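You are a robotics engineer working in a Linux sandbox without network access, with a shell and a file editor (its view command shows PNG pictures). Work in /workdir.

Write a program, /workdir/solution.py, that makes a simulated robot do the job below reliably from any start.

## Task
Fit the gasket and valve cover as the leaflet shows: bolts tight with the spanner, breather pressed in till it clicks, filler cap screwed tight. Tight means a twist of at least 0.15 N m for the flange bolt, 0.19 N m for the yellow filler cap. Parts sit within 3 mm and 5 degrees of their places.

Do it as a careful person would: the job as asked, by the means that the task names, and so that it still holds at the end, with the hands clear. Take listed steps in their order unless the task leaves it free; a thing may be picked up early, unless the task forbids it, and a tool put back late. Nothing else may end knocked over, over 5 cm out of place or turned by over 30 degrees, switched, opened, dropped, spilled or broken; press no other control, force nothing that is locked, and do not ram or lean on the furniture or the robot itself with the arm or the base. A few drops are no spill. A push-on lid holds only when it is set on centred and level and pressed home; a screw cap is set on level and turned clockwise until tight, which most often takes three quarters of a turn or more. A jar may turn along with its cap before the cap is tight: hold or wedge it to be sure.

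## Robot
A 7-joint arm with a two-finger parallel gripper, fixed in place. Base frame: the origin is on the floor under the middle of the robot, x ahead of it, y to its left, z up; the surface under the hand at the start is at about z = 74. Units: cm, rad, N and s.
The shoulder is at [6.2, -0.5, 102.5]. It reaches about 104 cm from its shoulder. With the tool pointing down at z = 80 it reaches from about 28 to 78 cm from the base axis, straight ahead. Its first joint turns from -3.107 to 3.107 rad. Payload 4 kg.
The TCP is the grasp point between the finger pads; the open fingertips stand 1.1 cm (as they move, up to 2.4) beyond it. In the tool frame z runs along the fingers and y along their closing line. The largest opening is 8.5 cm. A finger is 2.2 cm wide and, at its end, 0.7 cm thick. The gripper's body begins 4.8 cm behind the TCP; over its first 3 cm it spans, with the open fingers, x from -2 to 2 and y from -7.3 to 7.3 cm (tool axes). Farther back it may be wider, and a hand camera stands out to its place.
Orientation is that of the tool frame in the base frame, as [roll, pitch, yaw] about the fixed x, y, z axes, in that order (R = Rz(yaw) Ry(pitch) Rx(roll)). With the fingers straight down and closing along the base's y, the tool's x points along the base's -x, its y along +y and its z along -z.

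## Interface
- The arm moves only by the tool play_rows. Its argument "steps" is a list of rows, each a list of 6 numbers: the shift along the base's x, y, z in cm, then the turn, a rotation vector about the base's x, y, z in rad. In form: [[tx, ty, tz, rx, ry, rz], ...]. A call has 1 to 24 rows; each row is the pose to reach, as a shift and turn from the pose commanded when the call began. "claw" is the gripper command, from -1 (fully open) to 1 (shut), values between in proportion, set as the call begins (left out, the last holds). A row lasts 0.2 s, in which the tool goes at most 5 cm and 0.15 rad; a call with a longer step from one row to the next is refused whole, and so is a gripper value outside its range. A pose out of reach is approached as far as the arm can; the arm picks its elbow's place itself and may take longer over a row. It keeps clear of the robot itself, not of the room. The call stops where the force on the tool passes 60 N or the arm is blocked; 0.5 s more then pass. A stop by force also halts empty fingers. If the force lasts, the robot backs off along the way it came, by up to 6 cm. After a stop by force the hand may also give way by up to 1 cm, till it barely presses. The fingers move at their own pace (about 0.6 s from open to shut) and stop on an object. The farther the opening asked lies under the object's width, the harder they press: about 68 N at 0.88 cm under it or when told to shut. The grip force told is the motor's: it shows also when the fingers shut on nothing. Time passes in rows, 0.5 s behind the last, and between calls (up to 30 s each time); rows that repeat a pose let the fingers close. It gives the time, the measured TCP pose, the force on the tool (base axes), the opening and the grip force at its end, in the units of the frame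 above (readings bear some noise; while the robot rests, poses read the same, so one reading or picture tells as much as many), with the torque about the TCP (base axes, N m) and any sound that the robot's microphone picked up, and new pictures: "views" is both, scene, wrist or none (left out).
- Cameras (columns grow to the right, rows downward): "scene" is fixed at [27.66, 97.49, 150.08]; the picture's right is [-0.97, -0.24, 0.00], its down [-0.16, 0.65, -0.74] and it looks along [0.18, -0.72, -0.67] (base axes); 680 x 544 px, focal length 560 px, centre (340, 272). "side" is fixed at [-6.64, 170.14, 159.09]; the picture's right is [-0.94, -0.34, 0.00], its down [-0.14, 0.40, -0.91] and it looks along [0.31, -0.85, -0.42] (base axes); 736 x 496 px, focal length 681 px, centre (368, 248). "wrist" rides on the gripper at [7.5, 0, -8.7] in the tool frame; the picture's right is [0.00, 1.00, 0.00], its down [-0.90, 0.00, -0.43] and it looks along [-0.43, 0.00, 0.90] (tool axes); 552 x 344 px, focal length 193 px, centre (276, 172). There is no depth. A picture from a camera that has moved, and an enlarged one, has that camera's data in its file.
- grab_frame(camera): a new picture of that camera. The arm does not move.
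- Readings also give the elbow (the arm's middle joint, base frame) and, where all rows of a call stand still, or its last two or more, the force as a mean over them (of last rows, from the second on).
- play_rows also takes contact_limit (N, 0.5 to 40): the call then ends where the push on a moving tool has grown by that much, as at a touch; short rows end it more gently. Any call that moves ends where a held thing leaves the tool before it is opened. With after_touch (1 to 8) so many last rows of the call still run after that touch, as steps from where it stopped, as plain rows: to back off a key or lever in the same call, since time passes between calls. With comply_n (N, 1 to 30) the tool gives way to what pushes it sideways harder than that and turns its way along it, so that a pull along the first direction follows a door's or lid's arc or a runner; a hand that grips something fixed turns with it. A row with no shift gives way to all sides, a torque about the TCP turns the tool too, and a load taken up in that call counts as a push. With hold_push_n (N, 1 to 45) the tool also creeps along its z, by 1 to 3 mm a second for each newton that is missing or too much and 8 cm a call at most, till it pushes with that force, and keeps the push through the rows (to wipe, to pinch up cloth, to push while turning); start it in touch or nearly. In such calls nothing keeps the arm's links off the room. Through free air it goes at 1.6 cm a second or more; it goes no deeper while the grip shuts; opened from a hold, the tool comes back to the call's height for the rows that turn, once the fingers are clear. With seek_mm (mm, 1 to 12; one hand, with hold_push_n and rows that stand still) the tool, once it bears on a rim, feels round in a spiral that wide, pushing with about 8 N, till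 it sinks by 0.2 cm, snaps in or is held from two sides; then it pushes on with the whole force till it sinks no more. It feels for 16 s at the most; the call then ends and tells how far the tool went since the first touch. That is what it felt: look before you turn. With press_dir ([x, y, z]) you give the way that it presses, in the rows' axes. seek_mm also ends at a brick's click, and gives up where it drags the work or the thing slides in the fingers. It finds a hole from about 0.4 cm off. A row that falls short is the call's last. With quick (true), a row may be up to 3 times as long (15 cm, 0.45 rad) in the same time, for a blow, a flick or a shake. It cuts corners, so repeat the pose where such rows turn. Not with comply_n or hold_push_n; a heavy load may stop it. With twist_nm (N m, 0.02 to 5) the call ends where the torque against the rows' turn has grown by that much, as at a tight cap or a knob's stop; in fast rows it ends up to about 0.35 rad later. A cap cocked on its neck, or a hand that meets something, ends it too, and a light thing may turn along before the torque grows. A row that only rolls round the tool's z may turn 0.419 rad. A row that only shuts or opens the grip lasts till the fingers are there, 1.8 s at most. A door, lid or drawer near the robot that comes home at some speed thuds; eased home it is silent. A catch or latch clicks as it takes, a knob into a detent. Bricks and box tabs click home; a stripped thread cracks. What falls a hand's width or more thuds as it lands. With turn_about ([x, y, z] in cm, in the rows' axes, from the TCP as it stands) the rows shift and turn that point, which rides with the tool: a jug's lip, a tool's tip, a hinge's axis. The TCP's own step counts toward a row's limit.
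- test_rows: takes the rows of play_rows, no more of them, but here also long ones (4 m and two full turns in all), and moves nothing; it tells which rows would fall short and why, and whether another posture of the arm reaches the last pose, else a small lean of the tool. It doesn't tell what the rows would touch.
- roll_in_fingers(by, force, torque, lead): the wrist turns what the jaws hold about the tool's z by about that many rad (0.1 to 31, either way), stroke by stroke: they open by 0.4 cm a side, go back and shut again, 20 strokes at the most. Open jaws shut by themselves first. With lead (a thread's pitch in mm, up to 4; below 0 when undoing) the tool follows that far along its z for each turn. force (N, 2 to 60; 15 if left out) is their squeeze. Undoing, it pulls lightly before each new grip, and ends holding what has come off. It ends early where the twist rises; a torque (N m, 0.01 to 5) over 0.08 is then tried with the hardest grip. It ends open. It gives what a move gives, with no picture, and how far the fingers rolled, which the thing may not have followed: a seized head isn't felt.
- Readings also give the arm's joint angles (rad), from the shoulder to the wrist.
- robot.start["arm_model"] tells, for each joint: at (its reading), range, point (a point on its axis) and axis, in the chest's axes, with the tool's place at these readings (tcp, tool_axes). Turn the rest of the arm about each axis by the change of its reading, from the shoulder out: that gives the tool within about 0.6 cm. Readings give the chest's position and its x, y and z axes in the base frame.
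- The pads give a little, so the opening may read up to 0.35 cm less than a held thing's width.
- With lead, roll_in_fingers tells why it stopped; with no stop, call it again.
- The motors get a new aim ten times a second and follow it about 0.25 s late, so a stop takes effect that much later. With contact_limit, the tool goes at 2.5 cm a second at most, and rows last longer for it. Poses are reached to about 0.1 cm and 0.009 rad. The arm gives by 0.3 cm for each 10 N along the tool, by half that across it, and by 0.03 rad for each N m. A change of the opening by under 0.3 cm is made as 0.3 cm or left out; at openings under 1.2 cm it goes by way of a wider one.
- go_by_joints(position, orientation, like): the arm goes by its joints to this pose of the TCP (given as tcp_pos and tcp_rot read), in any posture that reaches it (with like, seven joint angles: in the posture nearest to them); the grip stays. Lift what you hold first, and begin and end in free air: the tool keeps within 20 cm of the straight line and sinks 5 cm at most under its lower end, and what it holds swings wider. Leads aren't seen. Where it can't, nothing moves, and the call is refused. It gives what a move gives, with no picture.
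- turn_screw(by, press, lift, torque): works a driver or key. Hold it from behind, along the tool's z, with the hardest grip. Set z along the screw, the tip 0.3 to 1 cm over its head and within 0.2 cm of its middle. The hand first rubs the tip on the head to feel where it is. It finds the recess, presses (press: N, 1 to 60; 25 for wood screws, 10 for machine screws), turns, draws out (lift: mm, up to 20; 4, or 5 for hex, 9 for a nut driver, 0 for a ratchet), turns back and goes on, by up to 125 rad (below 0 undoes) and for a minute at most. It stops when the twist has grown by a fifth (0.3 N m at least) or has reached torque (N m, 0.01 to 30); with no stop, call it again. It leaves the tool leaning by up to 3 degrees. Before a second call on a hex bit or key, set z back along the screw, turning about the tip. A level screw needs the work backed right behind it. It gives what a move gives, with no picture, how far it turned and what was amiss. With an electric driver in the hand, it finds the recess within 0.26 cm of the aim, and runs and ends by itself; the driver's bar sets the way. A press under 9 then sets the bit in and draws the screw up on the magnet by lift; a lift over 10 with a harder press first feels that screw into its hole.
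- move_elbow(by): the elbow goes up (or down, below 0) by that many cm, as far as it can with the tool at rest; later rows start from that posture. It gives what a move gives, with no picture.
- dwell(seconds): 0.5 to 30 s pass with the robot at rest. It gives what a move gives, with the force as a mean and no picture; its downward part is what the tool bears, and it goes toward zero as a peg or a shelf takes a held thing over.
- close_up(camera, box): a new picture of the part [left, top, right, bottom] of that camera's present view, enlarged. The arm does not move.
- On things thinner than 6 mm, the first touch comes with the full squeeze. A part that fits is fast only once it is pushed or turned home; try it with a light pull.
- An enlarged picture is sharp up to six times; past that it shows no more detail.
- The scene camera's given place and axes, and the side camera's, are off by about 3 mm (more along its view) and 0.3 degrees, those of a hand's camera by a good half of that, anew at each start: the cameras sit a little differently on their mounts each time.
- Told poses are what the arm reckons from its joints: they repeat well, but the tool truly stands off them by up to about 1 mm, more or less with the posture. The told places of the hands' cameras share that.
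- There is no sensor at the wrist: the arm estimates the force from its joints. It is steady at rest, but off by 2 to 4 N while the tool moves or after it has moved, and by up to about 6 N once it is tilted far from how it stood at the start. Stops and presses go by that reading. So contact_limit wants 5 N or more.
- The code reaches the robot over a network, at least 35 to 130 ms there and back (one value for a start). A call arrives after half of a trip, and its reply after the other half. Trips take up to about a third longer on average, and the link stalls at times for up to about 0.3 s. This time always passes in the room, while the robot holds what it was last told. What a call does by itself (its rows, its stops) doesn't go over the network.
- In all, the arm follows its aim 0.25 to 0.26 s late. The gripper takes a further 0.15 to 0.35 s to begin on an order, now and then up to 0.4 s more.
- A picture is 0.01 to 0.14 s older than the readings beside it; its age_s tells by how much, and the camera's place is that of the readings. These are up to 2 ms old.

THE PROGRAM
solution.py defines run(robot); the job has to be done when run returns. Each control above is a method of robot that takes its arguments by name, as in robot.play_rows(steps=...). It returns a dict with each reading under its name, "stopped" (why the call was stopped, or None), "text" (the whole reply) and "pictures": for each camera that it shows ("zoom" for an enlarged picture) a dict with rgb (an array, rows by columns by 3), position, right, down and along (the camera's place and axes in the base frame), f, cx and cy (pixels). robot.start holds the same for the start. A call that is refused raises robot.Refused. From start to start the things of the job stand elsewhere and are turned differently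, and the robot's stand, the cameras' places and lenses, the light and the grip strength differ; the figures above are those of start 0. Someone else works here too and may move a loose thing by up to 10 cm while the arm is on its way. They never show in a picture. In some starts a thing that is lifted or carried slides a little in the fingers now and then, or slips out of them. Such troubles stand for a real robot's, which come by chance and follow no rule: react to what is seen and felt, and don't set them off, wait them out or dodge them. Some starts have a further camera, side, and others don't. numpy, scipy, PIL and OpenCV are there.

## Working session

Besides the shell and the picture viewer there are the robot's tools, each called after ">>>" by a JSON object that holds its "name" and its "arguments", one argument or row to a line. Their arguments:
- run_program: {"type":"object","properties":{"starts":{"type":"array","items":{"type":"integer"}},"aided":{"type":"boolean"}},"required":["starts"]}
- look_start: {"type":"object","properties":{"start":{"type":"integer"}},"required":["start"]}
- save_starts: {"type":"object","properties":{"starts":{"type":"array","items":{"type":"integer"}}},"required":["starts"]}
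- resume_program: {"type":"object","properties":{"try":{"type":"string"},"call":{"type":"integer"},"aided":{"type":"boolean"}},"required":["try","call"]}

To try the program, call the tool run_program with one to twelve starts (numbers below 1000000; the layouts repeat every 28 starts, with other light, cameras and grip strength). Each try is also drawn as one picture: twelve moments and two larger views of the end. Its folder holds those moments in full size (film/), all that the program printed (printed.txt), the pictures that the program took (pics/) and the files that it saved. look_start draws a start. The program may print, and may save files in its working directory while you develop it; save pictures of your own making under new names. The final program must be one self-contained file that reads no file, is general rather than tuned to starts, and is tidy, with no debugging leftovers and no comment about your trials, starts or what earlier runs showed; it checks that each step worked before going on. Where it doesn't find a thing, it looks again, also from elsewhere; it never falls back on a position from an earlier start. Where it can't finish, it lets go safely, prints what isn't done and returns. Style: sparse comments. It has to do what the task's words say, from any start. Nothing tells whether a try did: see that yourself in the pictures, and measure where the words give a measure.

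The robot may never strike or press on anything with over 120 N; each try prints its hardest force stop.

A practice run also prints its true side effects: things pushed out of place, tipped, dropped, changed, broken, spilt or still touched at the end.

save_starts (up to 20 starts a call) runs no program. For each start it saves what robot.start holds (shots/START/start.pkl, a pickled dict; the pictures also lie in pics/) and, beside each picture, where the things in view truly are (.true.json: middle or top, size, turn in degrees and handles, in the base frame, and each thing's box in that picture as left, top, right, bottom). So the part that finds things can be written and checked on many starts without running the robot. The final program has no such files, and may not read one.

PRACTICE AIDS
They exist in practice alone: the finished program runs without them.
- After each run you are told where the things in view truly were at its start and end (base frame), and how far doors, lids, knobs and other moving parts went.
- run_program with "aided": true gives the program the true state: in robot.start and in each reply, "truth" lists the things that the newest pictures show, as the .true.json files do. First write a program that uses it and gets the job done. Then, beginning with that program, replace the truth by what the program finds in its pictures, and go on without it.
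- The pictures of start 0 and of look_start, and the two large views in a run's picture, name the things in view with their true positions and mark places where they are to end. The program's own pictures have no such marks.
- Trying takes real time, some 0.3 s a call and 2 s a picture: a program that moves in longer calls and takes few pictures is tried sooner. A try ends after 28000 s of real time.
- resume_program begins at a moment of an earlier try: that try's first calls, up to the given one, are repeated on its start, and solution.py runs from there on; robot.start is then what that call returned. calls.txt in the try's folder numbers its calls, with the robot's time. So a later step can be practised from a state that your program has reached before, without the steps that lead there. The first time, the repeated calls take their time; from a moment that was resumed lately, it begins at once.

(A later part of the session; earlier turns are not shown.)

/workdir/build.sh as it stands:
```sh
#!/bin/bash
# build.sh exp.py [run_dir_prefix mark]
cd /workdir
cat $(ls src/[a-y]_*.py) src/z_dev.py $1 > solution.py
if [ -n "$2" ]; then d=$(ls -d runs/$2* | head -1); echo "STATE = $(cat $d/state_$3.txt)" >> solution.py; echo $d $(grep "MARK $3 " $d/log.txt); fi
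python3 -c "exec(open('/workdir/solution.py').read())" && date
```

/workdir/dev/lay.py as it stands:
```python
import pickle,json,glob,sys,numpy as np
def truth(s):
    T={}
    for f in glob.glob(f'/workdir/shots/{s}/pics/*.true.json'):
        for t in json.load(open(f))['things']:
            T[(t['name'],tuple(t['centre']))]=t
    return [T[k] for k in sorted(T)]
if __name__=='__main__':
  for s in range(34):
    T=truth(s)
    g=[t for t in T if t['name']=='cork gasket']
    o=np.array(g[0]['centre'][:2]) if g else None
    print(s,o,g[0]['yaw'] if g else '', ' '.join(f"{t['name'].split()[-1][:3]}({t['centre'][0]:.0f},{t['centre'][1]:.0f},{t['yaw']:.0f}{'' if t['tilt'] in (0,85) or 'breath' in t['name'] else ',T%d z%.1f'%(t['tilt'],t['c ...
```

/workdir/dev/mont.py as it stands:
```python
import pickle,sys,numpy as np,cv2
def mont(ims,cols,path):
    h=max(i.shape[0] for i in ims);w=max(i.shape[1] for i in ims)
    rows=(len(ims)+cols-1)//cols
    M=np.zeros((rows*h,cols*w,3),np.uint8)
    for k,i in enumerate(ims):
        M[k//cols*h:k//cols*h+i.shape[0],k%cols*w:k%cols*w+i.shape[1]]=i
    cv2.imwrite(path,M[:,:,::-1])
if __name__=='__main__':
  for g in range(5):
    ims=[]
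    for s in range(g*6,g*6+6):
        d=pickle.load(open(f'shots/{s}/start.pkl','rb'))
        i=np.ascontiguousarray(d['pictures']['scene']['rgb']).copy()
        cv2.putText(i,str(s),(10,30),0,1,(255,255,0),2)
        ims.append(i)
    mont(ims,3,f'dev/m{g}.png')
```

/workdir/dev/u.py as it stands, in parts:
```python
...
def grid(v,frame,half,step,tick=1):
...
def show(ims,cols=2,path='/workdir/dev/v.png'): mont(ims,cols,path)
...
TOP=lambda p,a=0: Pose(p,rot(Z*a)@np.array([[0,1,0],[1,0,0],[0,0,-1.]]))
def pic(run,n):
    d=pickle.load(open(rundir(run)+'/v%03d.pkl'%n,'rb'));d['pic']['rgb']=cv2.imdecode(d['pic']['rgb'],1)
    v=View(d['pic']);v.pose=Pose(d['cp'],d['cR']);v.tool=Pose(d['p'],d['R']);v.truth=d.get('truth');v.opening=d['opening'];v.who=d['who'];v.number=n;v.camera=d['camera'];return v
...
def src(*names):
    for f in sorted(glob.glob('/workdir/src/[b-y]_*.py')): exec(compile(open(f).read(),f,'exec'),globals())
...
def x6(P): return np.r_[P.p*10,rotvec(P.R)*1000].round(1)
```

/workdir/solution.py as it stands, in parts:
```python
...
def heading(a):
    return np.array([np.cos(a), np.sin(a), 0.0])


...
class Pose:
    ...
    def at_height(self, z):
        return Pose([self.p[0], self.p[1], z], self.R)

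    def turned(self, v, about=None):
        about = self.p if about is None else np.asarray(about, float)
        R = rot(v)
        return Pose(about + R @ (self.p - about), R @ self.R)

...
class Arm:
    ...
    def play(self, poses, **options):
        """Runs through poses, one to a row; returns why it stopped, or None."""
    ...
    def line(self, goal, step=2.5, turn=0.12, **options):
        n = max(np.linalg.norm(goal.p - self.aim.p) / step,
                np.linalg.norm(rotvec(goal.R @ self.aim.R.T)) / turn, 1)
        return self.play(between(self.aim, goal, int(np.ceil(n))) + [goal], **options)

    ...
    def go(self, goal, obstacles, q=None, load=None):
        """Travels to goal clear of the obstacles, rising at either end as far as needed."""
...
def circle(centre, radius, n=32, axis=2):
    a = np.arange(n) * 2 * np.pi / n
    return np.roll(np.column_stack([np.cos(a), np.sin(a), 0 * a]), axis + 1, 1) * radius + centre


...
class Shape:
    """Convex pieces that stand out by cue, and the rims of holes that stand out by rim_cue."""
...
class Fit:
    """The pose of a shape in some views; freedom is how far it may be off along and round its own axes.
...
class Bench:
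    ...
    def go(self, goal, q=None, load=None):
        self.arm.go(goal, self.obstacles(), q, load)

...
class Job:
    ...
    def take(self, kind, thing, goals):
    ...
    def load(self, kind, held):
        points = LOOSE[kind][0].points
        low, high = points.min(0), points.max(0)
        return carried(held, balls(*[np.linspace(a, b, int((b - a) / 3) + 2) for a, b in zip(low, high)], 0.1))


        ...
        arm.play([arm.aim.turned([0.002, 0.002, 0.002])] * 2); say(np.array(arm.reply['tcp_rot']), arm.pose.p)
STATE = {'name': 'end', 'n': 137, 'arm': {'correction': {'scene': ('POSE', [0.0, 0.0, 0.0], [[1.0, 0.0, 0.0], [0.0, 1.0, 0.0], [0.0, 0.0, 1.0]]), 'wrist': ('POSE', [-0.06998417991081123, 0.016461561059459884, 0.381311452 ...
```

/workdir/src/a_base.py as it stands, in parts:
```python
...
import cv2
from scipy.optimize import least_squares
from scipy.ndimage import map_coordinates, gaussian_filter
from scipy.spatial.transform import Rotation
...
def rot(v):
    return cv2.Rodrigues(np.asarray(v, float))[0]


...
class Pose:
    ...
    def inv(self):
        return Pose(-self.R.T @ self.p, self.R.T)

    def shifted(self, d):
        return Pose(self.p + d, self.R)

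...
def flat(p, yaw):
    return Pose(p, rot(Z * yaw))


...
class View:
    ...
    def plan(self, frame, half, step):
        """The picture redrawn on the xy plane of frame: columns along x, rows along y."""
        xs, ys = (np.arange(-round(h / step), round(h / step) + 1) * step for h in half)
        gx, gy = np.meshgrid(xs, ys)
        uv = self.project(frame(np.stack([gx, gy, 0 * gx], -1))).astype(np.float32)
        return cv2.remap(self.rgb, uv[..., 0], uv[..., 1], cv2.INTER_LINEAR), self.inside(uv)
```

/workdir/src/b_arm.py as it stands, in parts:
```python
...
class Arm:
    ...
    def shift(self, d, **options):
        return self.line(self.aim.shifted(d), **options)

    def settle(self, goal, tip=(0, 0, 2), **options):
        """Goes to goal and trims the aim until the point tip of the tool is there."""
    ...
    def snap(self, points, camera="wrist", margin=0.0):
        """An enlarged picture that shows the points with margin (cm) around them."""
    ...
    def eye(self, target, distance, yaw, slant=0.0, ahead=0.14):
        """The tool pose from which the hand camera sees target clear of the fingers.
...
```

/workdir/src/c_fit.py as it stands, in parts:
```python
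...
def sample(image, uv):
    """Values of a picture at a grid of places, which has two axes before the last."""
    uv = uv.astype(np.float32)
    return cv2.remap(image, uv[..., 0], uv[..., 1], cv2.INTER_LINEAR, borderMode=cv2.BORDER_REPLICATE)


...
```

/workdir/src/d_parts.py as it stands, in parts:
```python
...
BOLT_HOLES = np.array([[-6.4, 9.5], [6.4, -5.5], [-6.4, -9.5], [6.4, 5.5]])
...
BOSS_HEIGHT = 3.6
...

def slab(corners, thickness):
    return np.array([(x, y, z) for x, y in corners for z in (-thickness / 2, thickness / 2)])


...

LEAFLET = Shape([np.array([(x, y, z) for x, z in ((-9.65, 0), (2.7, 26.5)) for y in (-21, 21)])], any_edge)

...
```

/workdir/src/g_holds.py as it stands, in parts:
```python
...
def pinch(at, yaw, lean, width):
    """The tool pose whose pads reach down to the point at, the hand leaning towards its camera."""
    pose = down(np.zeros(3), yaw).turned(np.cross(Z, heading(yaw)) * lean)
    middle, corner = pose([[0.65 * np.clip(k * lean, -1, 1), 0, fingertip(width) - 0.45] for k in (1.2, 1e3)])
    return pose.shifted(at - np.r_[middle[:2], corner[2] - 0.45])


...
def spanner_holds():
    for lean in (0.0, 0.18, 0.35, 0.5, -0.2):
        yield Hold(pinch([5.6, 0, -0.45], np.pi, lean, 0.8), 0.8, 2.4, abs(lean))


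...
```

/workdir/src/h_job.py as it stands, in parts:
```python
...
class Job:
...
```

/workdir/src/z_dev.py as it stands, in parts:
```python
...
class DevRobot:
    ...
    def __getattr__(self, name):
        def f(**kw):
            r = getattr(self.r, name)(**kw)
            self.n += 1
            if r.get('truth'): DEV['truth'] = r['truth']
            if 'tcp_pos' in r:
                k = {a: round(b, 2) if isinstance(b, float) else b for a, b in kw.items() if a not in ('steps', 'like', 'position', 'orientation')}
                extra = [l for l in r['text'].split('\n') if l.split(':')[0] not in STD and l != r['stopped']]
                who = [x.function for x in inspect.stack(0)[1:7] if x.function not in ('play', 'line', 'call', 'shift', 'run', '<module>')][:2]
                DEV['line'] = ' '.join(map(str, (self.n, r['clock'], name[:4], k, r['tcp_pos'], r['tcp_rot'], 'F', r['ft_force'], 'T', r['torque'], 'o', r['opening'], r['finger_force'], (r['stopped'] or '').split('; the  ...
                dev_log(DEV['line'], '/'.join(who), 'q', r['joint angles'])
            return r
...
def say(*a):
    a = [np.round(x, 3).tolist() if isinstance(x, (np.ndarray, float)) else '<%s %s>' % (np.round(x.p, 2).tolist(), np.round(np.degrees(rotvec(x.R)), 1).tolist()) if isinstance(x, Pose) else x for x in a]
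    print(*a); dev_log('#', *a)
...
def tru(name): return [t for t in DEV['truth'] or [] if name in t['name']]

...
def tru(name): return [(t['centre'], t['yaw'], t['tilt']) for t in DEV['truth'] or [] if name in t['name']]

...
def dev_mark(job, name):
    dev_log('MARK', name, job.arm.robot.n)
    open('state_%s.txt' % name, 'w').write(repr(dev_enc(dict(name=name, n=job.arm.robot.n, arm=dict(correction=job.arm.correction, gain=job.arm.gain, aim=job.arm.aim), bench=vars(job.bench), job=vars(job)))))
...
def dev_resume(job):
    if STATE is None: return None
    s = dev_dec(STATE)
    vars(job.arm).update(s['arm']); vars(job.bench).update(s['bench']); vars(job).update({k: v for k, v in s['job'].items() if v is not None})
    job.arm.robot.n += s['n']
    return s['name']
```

>>> {"name": "resume_program", "arguments": {
  "try": "011_start16",
  "call": 137,
  "aided": true
}}

```text
start 16: the program ran to its end; ended at 383 s after 53 calls; force stops 1, the hardest at 61 N; side effects: vc spanner is still touched; picture: runs/012_start16/film.png
truly, at the start (base frame, cm): cork gasket middle [56.0, -25.5, 75.5], turned -90.0 degrees; small valve cover middle [60.2, 42.3, 76.7], turned -88.0 degrees; flange bolt middle [44.9, 24.8, 74.5], turned -122.0 degrees; flange bolt middle [37.4, 20.5, 74.5], turned 66.0 degrees; flange bolt middle [43.9, 17.7, 74.5], turned 121.0 degrees; flange bolt middle [46.8, -9.4, 74.5], turned -175.0 degrees; breather valve middle [53.2, 24.4, 74.9], turned -135.0 degrees; yellow filler cap middle [38.2, 34.0, 75.7], turned -163.0 degrees; combination spanner middle [39.5, -22.0, 75.8], turned -90.0 degrees
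truly, at the end (base frame, cm): cork gasket middle [57.0, 5.1, 82.0], turned -90.0 degrees; small valve cover middle [57.0, 4.9, 84.8], turned -90.0 degrees; flange bolt middle [50.6, 14.5, 84.0], turned -109.0 degrees; flange bolt middle [66.4, -5.5, 74.9], turned -140.0 degrees; flange bolt middle [43.9, 17.7, 74.5], turned 121.0 degrees; flange bolt middle [46.8, -9.4, 74.5], turned -175.0 degrees; breather valve middle [53.2, 24.4, 74.9], turned -135.0 degrees; yellow filler cap middle [38.2, 34.0, 75.7], turned -163.0 degrees; combination spanner middle [43.6, 14.7, 87.9], turned -179.0 degrees; leaflet middle [86.9, 14.1, 87.3], turned -95.0 degrees
 146 322.8 roll {'by': 31, 'force': 15, 'torque': 0.05, 'lead': 1.0} [50.69, 14.45, 88.36] [3.133, 0.01, 2.961] F [0.4, 0.8, 0.1] T [-0.16, -0.12, 0.03] o 1.75 0.2  ['mean force: [0.33, 0.97, 0.19]', 'stops so far: 1, the hardest at 61 N', 'fingers rolled: 17.453', 'strokes: 6']
[([50.6, 14.5, 84.0], -109.0, 0)]
take spanner <[39.49, -14.53, 75.47] [0.1, 0.1, -89.9]> 0.859 0.0 2.4
again <[0.07, 0.0, 0.13] [0.0, -0.1, -0.0]> 0.812
None
 157 348.2 play {'claw': 1.0} [39.48, -20.18, 77.52] [3.14, -0.003, 1.569] F [-0.1, 1.3, 1.1] T [-0.24, -0.14, 0.1] o 0.91 66.9  ['mean force: [-0.14, 1.29, 1.14]', 'stops so far: 1, the hardest at 61 N']
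in hand spanner <[-0.18, -0.04, 0.06] [0.0, -0.5, -0.0]> 0.939 middle [39.369, -22.355, 79.532] ([39.4, -22.0, 79.8], -90.0, 0)
[([40.7, 14.4, 87.7], -180.0, 0)]
[-0.276, -0.338, -0.301] [-0.015, 1.754, 2.398] [45.29, 14.32, 89.39]
[-0.476, -0.538, -0.501] [-0.015, 1.754, 2.398] [45.29, 14.32, 89.39]
[0.124, 0.262, 0.099] [-0.015, 1.754, 2.398] [45.37, 14.42, 89.47]
[-0.076, 0.062, -0.001] [-0.015, 1.754, 2.398] [45.37, 14.42, 89.48]
[-0.276, -0.138, -0.201] [-0.015, 1.754, 2.398] [45.37, 14.42, 89.48]
[-0.476, -0.338, -0.401] [-0.015, 1.754, 2.398] [45.37, 14.42, 89.48]
[-0.176, -0.338, -0.401] [-0.015, 1.754, 2.398] [45.42, 14.44, 89.5]
[-0.376, -0.538, -0.501] [-0.015, 1.754, 2.398] [45.42, 14.44, 89.51]
[0.224, -0.138, -0.201] [-0.015, 1.754, 2.398] [45.5, 14.5, 89.56]
[0.024, -0.338, -0.301] [-0.015, 1.754, 2.398] [45.5, 14.5, 89.57]
[-0.176, -0.438, -0.501] [-0.015, 1.754, 2.398] [45.5, 14.51, 89.57]
[-0.376, 0.362, 0.299] [2.17, 1.756, 2.415] [45.5, 14.61, 89.67]
[0.324, 0.162, -0.201] [-0.015, 1.754, 2.398] [45.59, 14.61, 89.64]
[0.124, -0.038, -0.201] [-0.015, 1.754, 2.398] [45.59, 14.61, 89.66]
[3.141, -0.007, 0.002] [45.59, 14.61, 89.65]
[3.141, -0.007, 0.002] [45.59, 14.61, 89.65]
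[3.141, -0.007, 0.002] [45.59, 14.61, 89.65]
[-3.133, 0.002, 0.01] [45.6, 14.6, 89.63]
[-3.133, 0.002, 0.01] [45.6, 14.61, 89.64]
[-3.133, 0.002, 0.01] [45.6, 14.61, 89.64]
[-3.133, 0.002, 0.01] [45.6, 14.61, 89.64]
[-3.124, 0.003, 0.01] [45.6, 14.61, 89.66]
```

```bash
cd /workdir && head -12 runs/012_start16/log.txt | cut -c1-250; grep -n -i "stop" runs/012_start16/calls.txt | head -5 | cut -c1-200;  sed -n '120,140p' runs/012_start16/calls.txt | cut -c1-120; python3 dev/pv.py 12_16 1-10 -c 4 -k .85
```

```text
142 253.5 play {'claw': 0.48} [63.44, -0.6, 92.12] [3.141, -0.004, 1.565] F [-1.1, -1.7, 0.5] T [0.07, -0.21, -0.09] o 2.2 0.1  ['mean force: [-0.97, -1.73, 0.51]', 'stops so far: 1, the hardest at 61 N'] grip/_run_code q [-0.028, 0.728, -0.024, 1.19
143 255.3 go_b {} [50.72, 14.34, 96.5] [3.141, -0.004, 1.565] F [1.3, 0.7, 1.0] T [-0.16, 0.22, 0.04] o 2.2 0.1  ['stops so far: 1, the hardest at 61 N'] swing/go q [0.284, 0.45, -0.031, 1.545, 0.01, 1.145, 1.25]
144 256.5 play {} [50.71, 14.4, 91.48] [-3.14, -0.004, 1.565] F [1.3, 2.0, 1.7] T [-0.29, 0.07, -0.14] o 2.2 0.1  ['stops so far: 1, the hardest at 61 N'] go/go q [0.281, 0.508, -0.037, 1.628, 0.016, 1.005, 1.244]
145 258.5 play {'contact_limit': 8} [50.72, 14.4, 88.5] [3.141, -0.004, 1.565] F [0.2, -0.1, 0.8] T [-0.05, -0.08, 0.14] o 2.2 0.0  ['stops so far: 1, the hardest at 61 N'] settle/_run_code q [0.279, 0.548, -0.038, 1.67, 0.019, 0.923, 1.241]
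146 322.8 roll {'by': 31, 'force': 15, 'torque': 0.05, 'lead': 1.0} [50.69, 14.45, 88.36] [3.133, 0.01, 2.961] F [0.4, 0.8, 0.1] T [-0.16, -0.12, 0.03] o 1.75 0.2  ['mean force: [0.33, 0.97, 0.19]', 'stops so far: 1, the hardest at 61 N', 'fingers ro
147 324.0 play {} [50.64, 14.46, 91.43] [3.131, 0.01, 2.961] F [0.3, 0.4, -1.5] T [-0.08, 0.02, 0.0] o 1.75 0.0  ['stops so far: 1, the hardest at 61 N'] _run_code q [0.944, 0.672, 1.04, 1.674, -0.635, 1.157, -3.058]
PIC 1 wrist ['run', '<module>', '_run_code', '_run_module_as_main']
PIC 2 scene ['<lambda>', 'run', '<module>', '_run_code']
# [([50.6, 14.5, 84.0], -109.0, 0)]
150 333.8 go_b {} [34.26, -18.87, 96.21] [-3.138, -0.141, -0.586] F [0.7, 1.3, -0.7] T [-0.26, -0.09, 0.07] o 1.75 0.0  ['stops so far: 1, the hardest at 61 N'] swing/go q [-0.49, 0.082, 0.113, 2.082, -0.019, 0.838, 0.03]
151 335.4 play {} [34.24, -18.84, 86.21] [-3.14, -0.139, -0.586] F [0.8, 1.5, -0.8] T [-0.44, 0.04, -0.13] o 1.75 0.0  ['stops so far: 1, the hardest at 61 N'] go/look q [-0.593, 0.286, 0.002, 2.257, -0.01, 0.459, 0.017]
PIC 3 wrist ['pictures', 'locate', 'take', 'run']
120 230.7 s close_up
121 231.7 s play_rows
122 231.8 s close_up
123 231.9 s close_up
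124 234.9 s play_rows
125 235.0 s close_up
126 236.6 s play_rows
127 237.8 s play_rows
128 237.9 s close_up
129 239.1 s play_rows
130 243.2 s go_by_joints
131 244.7 s play_rows
132 244.8 s close_up
133 246.8 s play_rows
134 249.2 s roll_in_fingers
135 250.4 s play_rows
136 250.4 s close_up
137 250.5 s close_up
138 251.6 s dwell
139 251.7 s grab_frame
140 251.8 s grab_frame
```

View /workdir/dev/v.png

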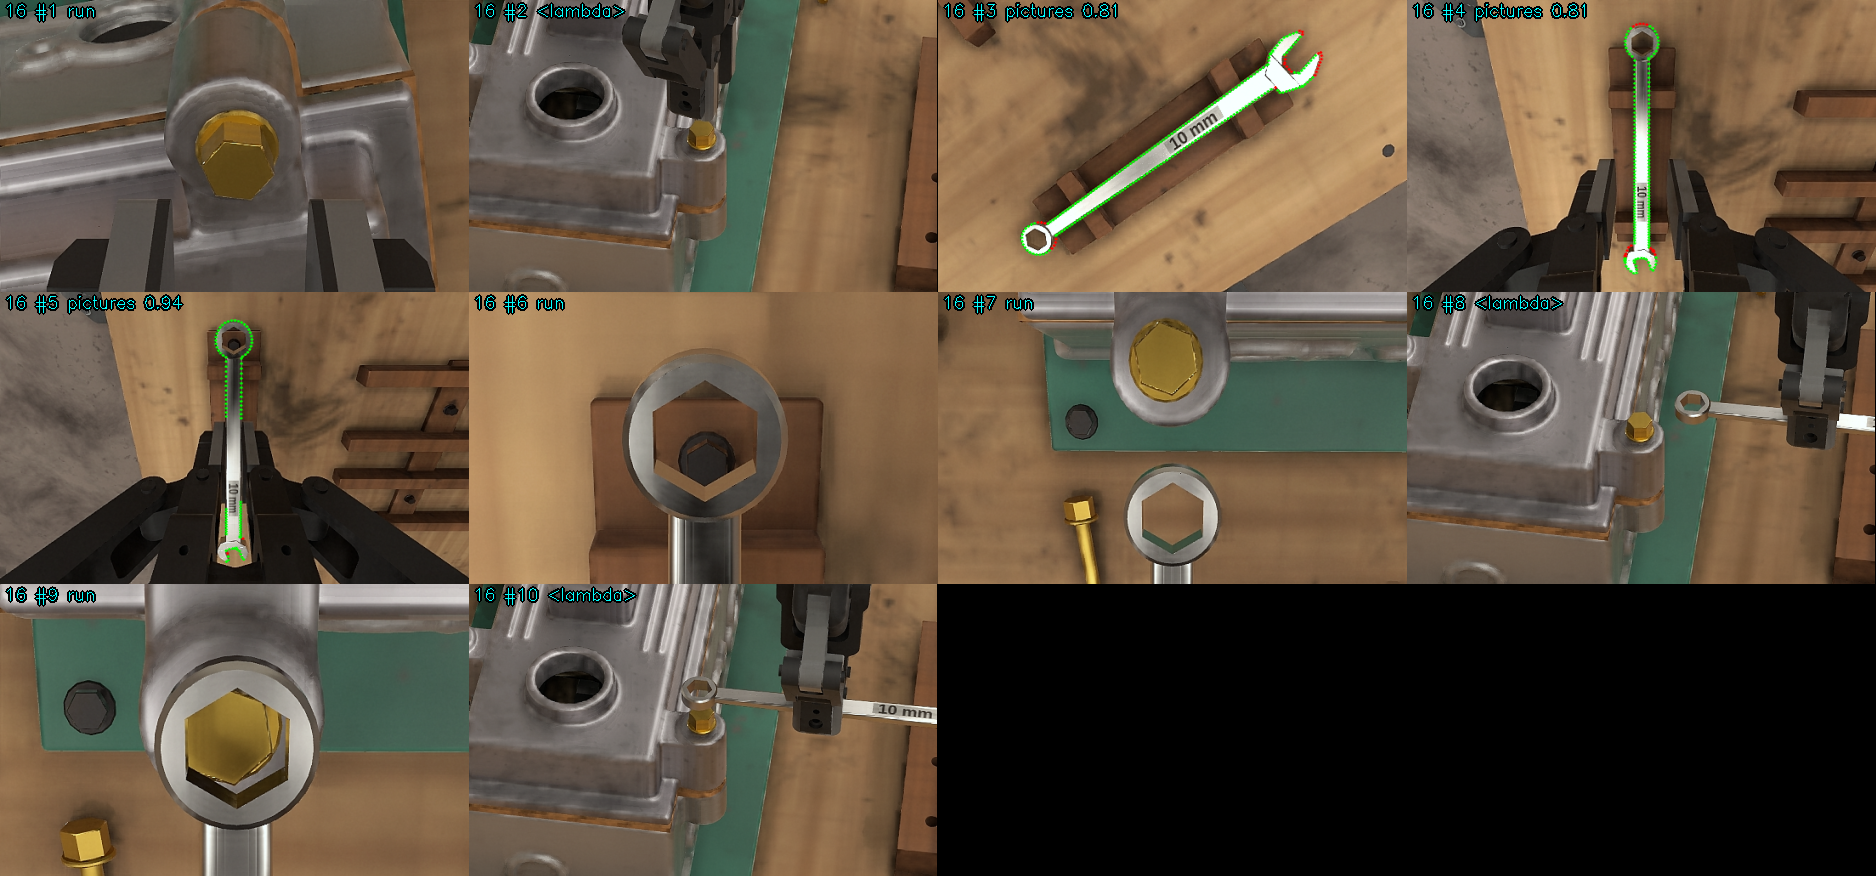

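```bash
cd /workdir && cat > /tmp/a.py <<'E'
exec(open('/workdir/dev/u.py').read());src();exec(open('/workdir/dev/ref.py').read())
r='012_start16';V={n:pic(r,n) for n in range(1,11)}
ims=[]
v=V[6];F=v.tool*Pose([5.65,0,1.37]);ims.append(grid(v,TOP(F.p,F.yaw),(1.3,1.3),.005,.2))
v=V[7];ims.append(grid(v,TOP([50.7,14.4,86.55]),(1.3,1.3),.005,.2))
v=V[9];F=v.tool*Pose([5.65,0,1.37]);ims.append(grid(v,TOP(F.p,F.yaw),(1.3,1.3),.005,.2))
top=np.hstack(ims)
v=V[3];a=grid(v,TOP([39.5,-22,76.05]),(9.5,1.6),19/1562,1)
v=V[8];b=grid(v,Pose([47,14.35,87.7],np.array([[-1,0,0],[0,0,-1],[0,-1,0.]])),(4.75,1.6),9.5/1562,.5)
cv2.imwrite('/workdir/dev/v.png',np.vstack([top,a[:,:1563],b[:,:1563]])[...,::-1])
E
python3 /tmp/a.py
```

```text
(no output)
```

View /workdir/dev/v.png

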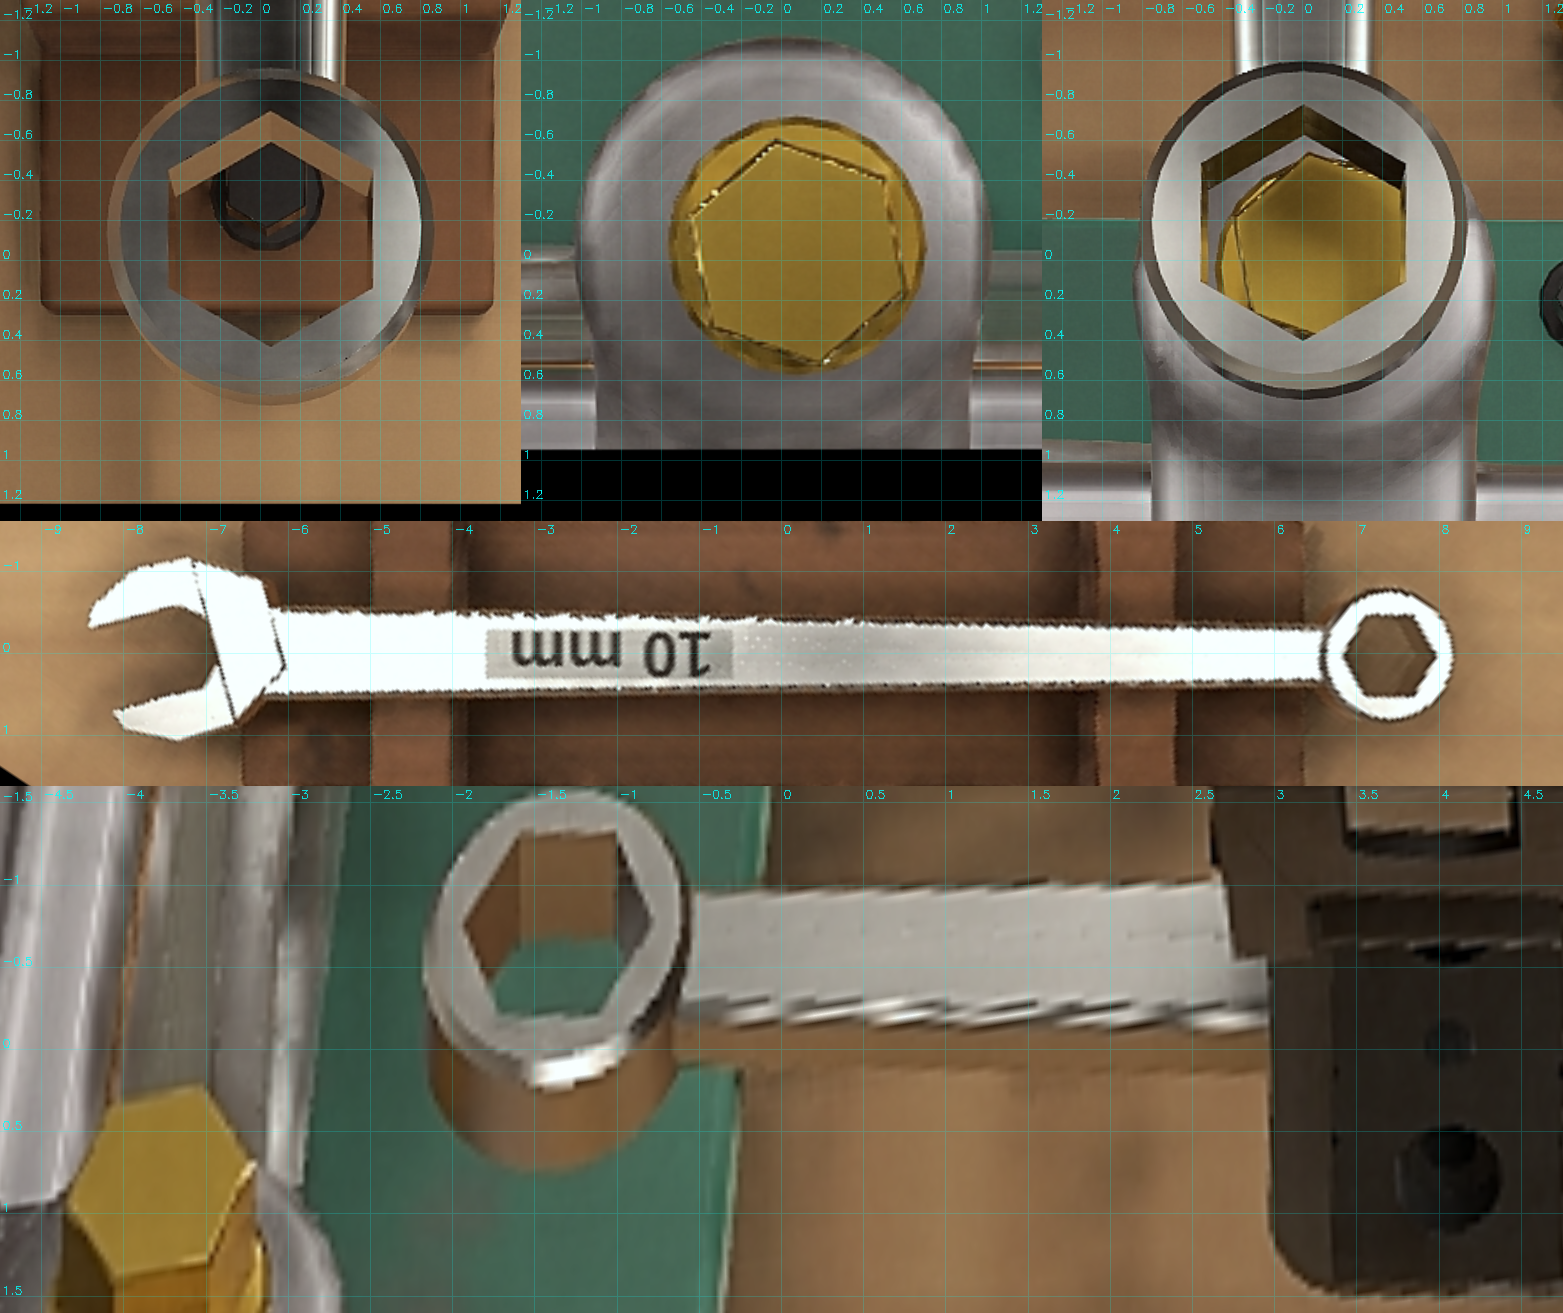

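```bash
cd /workdir && cat >> src/e_see.py <<'E'


def hexagon(view, frame, across, reach=0.25, turn=np.pi / 6, rim=None):
    """A hexagon near the origin of frame, in its plane and with corners along x, perhaps inside a round rim.

    Returns its pose, its size against the one expected, and how clearly its sides show.
    """
    step, half = 0.01, 1.0 + reach
    level = np.log(view.plan(frame, (half, half), step)[0] + 20.0)
    gx, gy = (gaussian_filter(level, (1.4, 1.4, 0), order=o) for o in ((0, 1, 0), (1, 0, 0)))
    tensor = np.dstack([(gx * gx).sum(2), (gx * gy).sum(2), (gy * gy).sum(2)]).astype(np.float32)
    tensor = cv2.GaussianBlur(tensor, (0, 0), 1.0)
    facing = np.pi / 6 + np.arange(6)[:, None] * np.pi / 3 + np.zeros(9)
    points = (across / 2 + 1j * np.linspace(-0.23, 0.23, 9)) * np.exp(1j * facing)
    if rim:
        facing = np.vstack([facing, facing + np.linspace(-0.46, 0.46, 9)])
        points = np.vstack([points, rim * np.exp(1j * facing[6:])])

    def sides(centres, yaw, scale):
        at = (np.reshape(centres, (-1, 1)) + scale * points.ravel() * np.exp(1j * yaw)) / step
        xx, xy, yy = np.moveaxis(sample(tensor, np.dstack([at.real, at.imag]) + round(half / step)), 2, 0)
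        twice = 2 * (facing.ravel() + yaw)
        edge = np.sqrt(np.maximum((xx - yy) * np.cos(twice) + 2 * xy * np.sin(twice), 0))
        return np.log1p(edge / 0.015).reshape(len(at), -1, 9).mean(2)

    grid = np.arange(-reach, reach + 0.001, 0.02)
    centres = (grid + 1j * grid[:, None]).ravel()
    tries = [(yaw, scale) for yaw in np.arange(-turn, turn + 0.001, 0.05)
             for scale in ((0.92, 0.96, 1, 1.04, 1.08) if rim else (0.98, 1.02))]
    scores = np.array([sides(centres, *t).mean(1) for t in tries])
    k, c = np.unravel_index(scores.argmax(), scores.shape)
    x = np.r_[centres[c].real, centres[c].imag, tries[k]]
    x = minimize(lambda x: -sides(x[0] + 1j * x[1], *x[2:]).mean(), x, method="Nelder-Mead",
                 options=dict(initial_simplex=np.vstack([x, x + 0.012 * np.eye(4)]), xatol=5e-4)).x
    return frame * flat([x[0], x[1], 0], x[2]), x[3], np.sort(sides(x[0] + 1j * x[1], *x[2:])[0])[:4].mean()
E
sed -i 's/^from scipy.optimize import least_squares/from scipy.optimize import least_squares, minimize/; s/import map_coordinates, gaussian_filter/import gaussian_filter/' src/a_base.py
cat > /tmp/a.py <<'E'
exec(open('/workdir/dev/u.py').read());src();import time
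r='012_start16';V={n:pic(r,n) for n in range(1,11)}
for n in (5,6,7,9):
    v=V[n];F=v.tool*Pose([5.6,0,1.37]);t=time.time();P,s,q=hexagon(v,F,1.03,.4,.05,.75);print(n,x6(F.inv()*P),s,q,time.time()-t)
for v in (V[1],V[7],pic('011_start16',43),V[6]):
    t=time.time();P,s,q=hexagon(v,Pose([50.7,14.4,86.6]),1.0);print(P.p,np.degrees(P.yaw),s,q,time.time()-t)
E
python3 /tmp/a.py
```

```text
5 [ -1.1  -0.5   0.    0.    0.  -45.6] 0.9999789671062933 1.6531878546349195 0.09793782234191895
6 [-1.1 -0.5  0.   0.  -0.   6.9] 1.0004664014506184 1.4896066228064444 0.09369969367980957
7 [-1.5 -0.2  0.  -0.  -0.   1.5] 1.0009752190314216 2.49044846560862 0.0927426815032959
9 [-1.4 -0.   0.  -0.   0.   2.4] 1.002701264682627 2.547266589656645 0.09330463409423828
[50.681 14.461 86.6  ] 11.07160088758296 0.9585606078405132 2.0087362518338576 0.045368194580078125
[50.649 14.474 86.6  ] 10.09190279058695 0.9795623288499566 1.8527119195675772 0.043274879455566406
[50.649 14.45  86.6  ] -13.361706528538262 0.9917886746458335 2.166928177619476 0.04262733459472656
[50.45 14.15 86.6 ] -29.999999999999996 0.98 0.0 0.040325164794921875
```

```bash
cd /workdir && python3 - <<'E'
p='/workdir/src/z_dev.py';s=open(p).read()
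s=s.replace("and l != r['stopped']]","and l != r['stopped'] and not l.startswith('stops so')]")
open(p,'w').write(s)
E
cat > exp/e7.py <<'E'

def run(robot):
    robot = DevRobot(robot)
    j = Job(robot); arm, b = j.arm, j.bench
    at = dev_resume(j)
    scene = lambda p, m=4: arm.snap(p, 'scene', m)
    mouth = b.cover(np.r_[BOLT_HOLES[0], BOSS_HEIGHT])
    ring = Pose([5.5, 0, 1.37], j.held.R)
    v = arm.snap([(arm.pose * ring).p, mouth + Z], margin=1.3)
    P, s, q = hexagon(v, arm.pose * ring, 1.03, .3, .03, .75); ring = arm.pose.inv() * P; say('ring', ring, s, q)
    ring = Pose(ring.p, rot(Y * np.pi))
    H, s, q = hexagon(v, flat([50.7, 14.4, 86.6], np.pi), 0.97); say('hex', H, s, q)
    def attempt(dx, dy, a):
        goal = H * flat([dx, dy, 0.7], np.radians(a)) * ring.inv()
        arm.settle(goal.shifted(.3 * Z), ring.p)
        e = H.inv() * arm.pose * ring
        stop = arm.shift(-1.3 * Z, step=.1, contact_limit=6)
        e2 = H.inv() * arm.pose * ring
        say((dx, dy, a), e, '->', e2, bool(stop), arm.force, arm.torque)
        return e2.p[2] < 0.4
    for t in ((0, 0, 0), (.08, 0, 0), (0, .08, 0), (-.08, -.08, 0), (0, 0, 4), (0, 0, -8), (.16, 0, 0), (0, 0, 0)):
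        ok = attempt(*t)
        arm.snap(mouth + Z, margin=1); say(tru('spanner'))
        arm.shift(1.2 * Z, step=.3)
    attempt(0, 0, 0); scene(mouth)
    j.H, j.ring = H, ring
    dev_mark(j, 'on')
E
./build.sh exp/e7.py 012 sp
```

```text
runs/012_start16 MARK sp 165
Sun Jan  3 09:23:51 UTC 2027
```

>>> {"name": "resume_program", "arguments": {
  "try": "012_start16",
  "call": 165,
  "aided": true
}}

```text
start 16: the program ran to its end; ended at 422 s after 47 calls; force stops 0; side effects: vc spanner is still touched; picture: runs/013_start16/film.png
truly, at the start (base frame, cm): cork gasket middle [56.0, -25.5, 75.5], turned -90.0 degrees; small valve cover middle [60.2, 42.3, 76.7], turned -88.0 degrees; flange bolt middle [44.9, 24.8, 74.5], turned -122.0 degrees; flange bolt middle [37.4, 20.5, 74.5], turned 66.0 degrees; flange bolt middle [43.9, 17.7, 74.5], turned 121.0 degrees; flange bolt middle [46.8, -9.4, 74.5], turned -175.0 degrees; breather valve middle [53.2, 24.4, 74.9], turned -135.0 degrees; yellow filler cap middle [38.2, 34.0, 75.7], turned -163.0 degrees; combination spanner middle [39.5, -22.0, 75.8], turned -90.0 degrees
truly, at the end (base frame, cm): cork gasket middle [57.0, 5.1, 82.0], turned -90.0 degrees; small valve cover middle [57.0, 4.9, 84.8], turned -90.0 degrees; flange bolt middle [50.6, 14.5, 84.0], turned -109.0 degrees; flange bolt middle [66.4, -5.5, 74.9], turned -140.0 degrees; flange bolt middle [43.9, 17.7, 74.5], turned 121.0 degrees; flange bolt middle [46.8, -9.4, 74.5], turned -175.0 degrees; breather valve middle [53.2, 24.4, 74.9], turned -135.0 degrees; yellow filler cap middle [38.2, 34.0, 75.7], turned -163.0 degrees; combination spanner middle [43.4, 13.0, 86.0], turned -168.0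 degrees; leaflet middle [86.9, 14.1, 87.3], turned -95.0 degrees
ring <[5.47, 0.01, 1.37] [-0.1, 179.5, 0.1]> 1.002 2.516
hex <[50.68, 14.47, 86.6] [-0.0, -0.0, -167.6]> 0.982 2.026
(0, 0, 0) <[0.01, -0.01, 1.02] [0.1, -0.0, -0.1]> -> <[-0.07, -0.02, 0.54] [0.1, 0.1, -0.1]> True [2.8, -1.2, -0.4] [0.04, 0.36, 0.01]
[([43.4, 13.0, 86.8], -168.0, 2)]
(0.08, 0, 0) <[0.13, 0.02, 1.05] [0.1, 0.1, -0.1]> -> <[0.13, -0.0, 0.44] [0.1, 0.2, -0.1]> True [0.4, -1.0, 0.3] [-0.07, -0.14, -0.09]
[([43.2, 12.9, 86.6], -168.0, 2)]
(0, 0.08, 0) <[-0.04, 0.08, 0.94] [0.0, -0.4, 0.4]> -> <[-0.13, 0.05, -0.01] [-0.0, 0.3, 0.3]> False [0.0, -0.3, 3.6] [-0.07, -0.19, 0.14]
[([43.5, 12.9, 86.1], -167.0, 7)]
(-0.08, -0.08, 0) <[-0.13, -0.09, 0.97] [0.0, -0.4, 0.4]> -> <[-0.15, -0.02, -0.07] [-0.0, 0.1, 0.4]> False [-0.7, -0.4, 3.9] [-0.16, -0.11, 0.02]
[([43.5, 13.0, 86.1], -167.0, 7)]
(0, 0, 4) <[-0.05, -0.03, 0.97] [-0.4, -0.3, 4.1]> -> <[-0.05, -0.03, -0.08] [-0.4, 0.0, 4.1]> False [-2.2, 0.8, 3.0] [-0.29, -0.39, -0.03]
[([43.5, 12.5, 86.0], -163.0, 7)]
(0, 0, -8) <[-0.04, 0.01, 0.97] [-0.1, -0.3, -7.6]> -> <[-0.05, -0.02, -0.12] [-0.1, 0.1, -7.5]> False [1.5, -0.3, 4.5] [0.07, 0.32, 0.06]
[([43.2, 14.0, 86.0], -175.0, 7)]
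(0.16, 0, 0) <[0.17, 0.03, 1.0] [-0.0, -0.2, 0.4]> -> <[0.18, -0.01, -0.19] [0.0, -0.2, 0.3]> True [1.5, 0.2, 1.2] [-0.22, 0.19, 0.09]
[([43.2, 12.9, 86.0], -167.0, 7)]
(0, 0, 0) <[-0.01, 0.0, 0.97] [0.0, -0.2, 0.3]> -> <[-0.0, 0.04, -0.13] [0.0, 0.1, -0.2]> False [-1.5, -1.6, 1.8] [0.03, -0.45, -0.05]
[([43.4, 13.0, 86.0], -168.0, 8)]
(0, 0, 0) <[-0.0, 0.03, 0.97] [-0.0, -0.1, -0.2]> -> <[-0.04, 0.01, -0.11] [-0.0, 0.3, -0.2]> False [-1.9, 1.4, 2.0] [-0.34, -0.49, 0.2]
```

```bash
cd /workdir && python3 dev/pv.py 13_16 2-5 9 10 -c 3
```

```text
(no output)
```

View /workdir/dev/v.png

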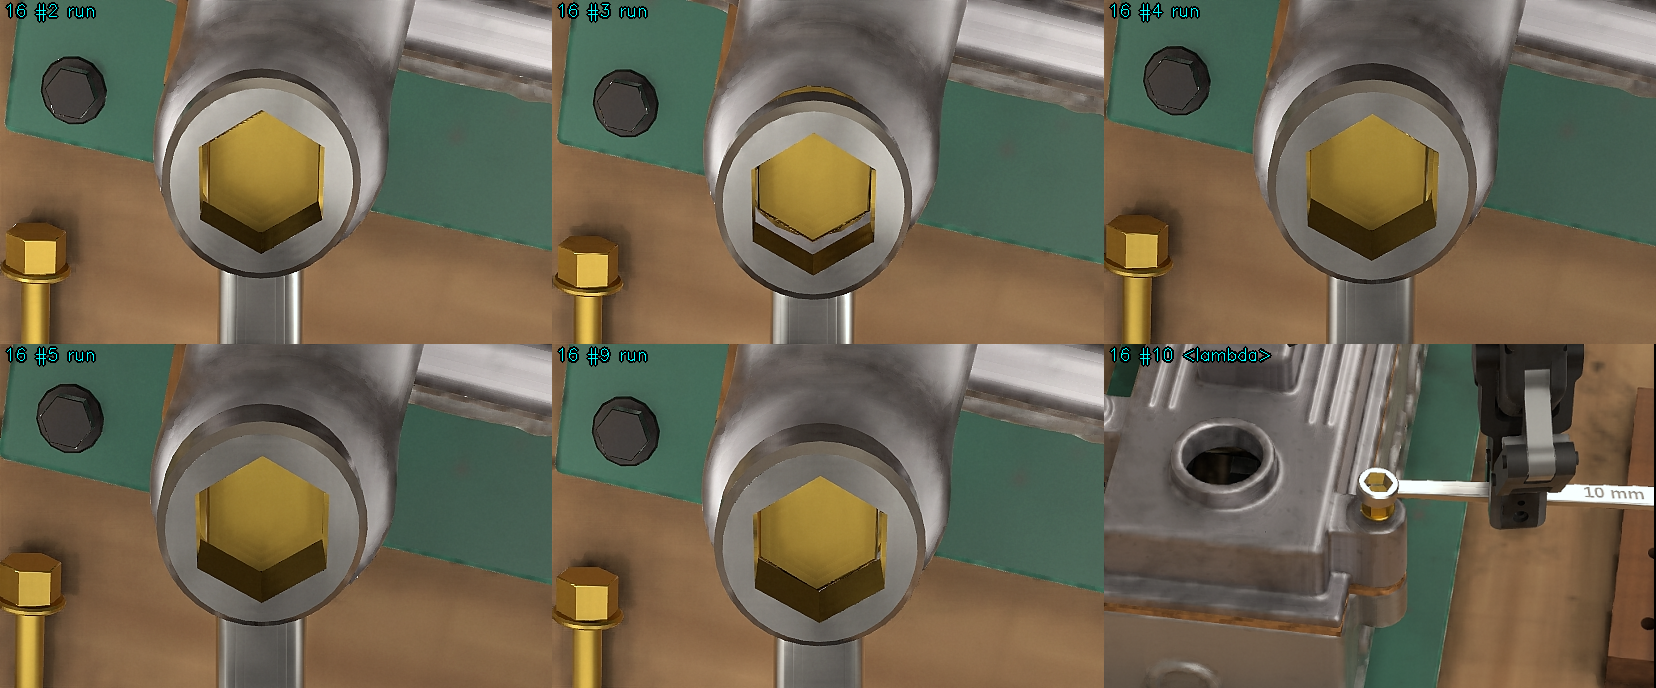

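```bash
cd /workdir && python3 - <<'E'
p='/workdir/src/d_parts.py';s=open(p).read()
a=s.index("def slab(");b=s.index("LEAFLET =")
s=s[:a]+'''def face(outline, z):
    return np.array([(x, y, z) for x, y in outline])


# The spanner's origin lies between its open jaws, its shaft along -x. Its sides mirror the bench, so only tops count.
JAW_ANGLE = np.radians(15)
JAWS = [face(o, 0.23) * [1, s, 1] @ rot(Z * JAW_ANGLE).T for s in (-1, 1) for o in (
    [(-1.33, 0), (-1.25, 0.55), (-0.4, 1.05), (-0.58, 0.15), (-0.58, 0)], [(-0.58, 0.15), (-0.4, 1.05), (-0.05, 0.53)],
    [(-0.05, 0.53), (-0.4, 1.05), (0.25, 1.05), (0.95, 0.72), (1.0, 0.53)])]
SPANNER = Shape(JAWS + [face([(-14.1, -0.3), (-14.1, 0.3), (-1.1, 0.5), (-1.1, -0.5)], 0.18),
                        circle([-14.8, 0, 0.35], 0.77)], grey_cue)

'''+s[b:]
open(p,'w').write(s)
p='/workdir/src/g_holds.py';s=open(p).read()
s=s.replace("pinch([5.6, 0, -0.45], np.pi, lean, 0.8), 0.8, 2.4","pinch([-5.2, 0, -0.55], 0, lean, 1.0), 1.0, 2.6")
open(p,'w').write(s)
E
cat > exp/e8.py <<'E'

def run(robot):
    robot = DevRobot(robot)
    j = Job(robot); arm, b = j.arm, j.bench
    at = dev_resume(j); arm.aim = arm.pose
    scene = lambda p, m=4: arm.snap(p, 'scene', m)
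    mouth = b.cover(np.r_[BOLT_HOLES[0], BOSS_HEIGHT])
    b.loose['spanner'][0] = (b.loose['spanner'][0] * Pose([14.8, 0, 0])).at_height(75.8)
    hold, held = j.take('spanner', b.loose['spanner'][0], [flat(mouth + Z, 0)])
    jaw = lambda: arm.pose * held
    arm.snap(jaw().p, margin=1.5)
    H = flat([50.68, 14.47, 86.35], np.radians(11))
    goal = H * flat([0, 0, 0], -JAW_ANGLE)
    off = goal.shifted(-2.2 * H.R[:, 0])
    b.go(off.shifted(3 * Z) * held.inv(), load=j.load('spanner', held))
    arm.line(off * held.inv())
    v = arm.snap([jaw().p, H.p], margin=1.4); scene(mouth); say(tru('spanner'))
    P, s, q = hexagon(v, H.at_height(86.6), .98); say('hex', P, s, q)
    f = Fit([v], Shape(SPANNER.pieces, any_edge), jaw(), (.3, .1, .1, 0, 0, .01), .25); say('jaw', jaw().inv() * f.pose, f.quality)
    held = arm.pose.inv() * f.pose
    H = P.at_height(86.35)
    def attempt(dy, a):
        goal = H * flat([0, dy, 0], np.radians(a) - JAW_ANGLE)
        d = heading(H.yaw + np.radians(a))
        arm.settle(goal.shifted(-1.7 * d) * held.inv(), held.p)
        e = H.inv() * jaw()
        stop = arm.line(goal * held.inv(), step=.2, contact_limit=10)
        say((dy, a), e, '->', H.inv() * jaw(), bool(stop), arm.force, arm.torque)
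        arm.snap(H.p, margin=1.4)
        return d
    for t in ((0, 0), (.1, 0), (-.2, 0), (0, 5), (0, -8)):
        arm.shift(-1.8 * attempt(*t), step=.4)
    attempt(0, 0); scene(mouth); say(tru('spanner'))
    j.H, j.held = H, held
    dev_mark(j, 'on')
    for k in range(24):
        arm.play([arm.aim.turned(-Z * np.radians(2 if k < 12 else 4), H.p)] * 4)
        t = arm.torque[2] + np.cross(arm.pose.p - H.p, arm.force)[2] / 100
        if k % 3 == 2: arm.snap(H.p, margin=1.4)
        say(k, np.degrees(jaw().yaw + JAW_ANGLE), t, arm.torque[2], [x[1] for x in tru('bolt') if x[0][2] > 80] + [x[1] for x in tru('spanner')] if k % 3 == 2 else '', arm.reply.get('heard', ''))
E
./build.sh exp/e8.py 011 end; sed -i "s/'n': 137/'n': 149/" solution.py
```

```text
runs/011_start16 MARK end 138
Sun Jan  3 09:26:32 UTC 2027
```

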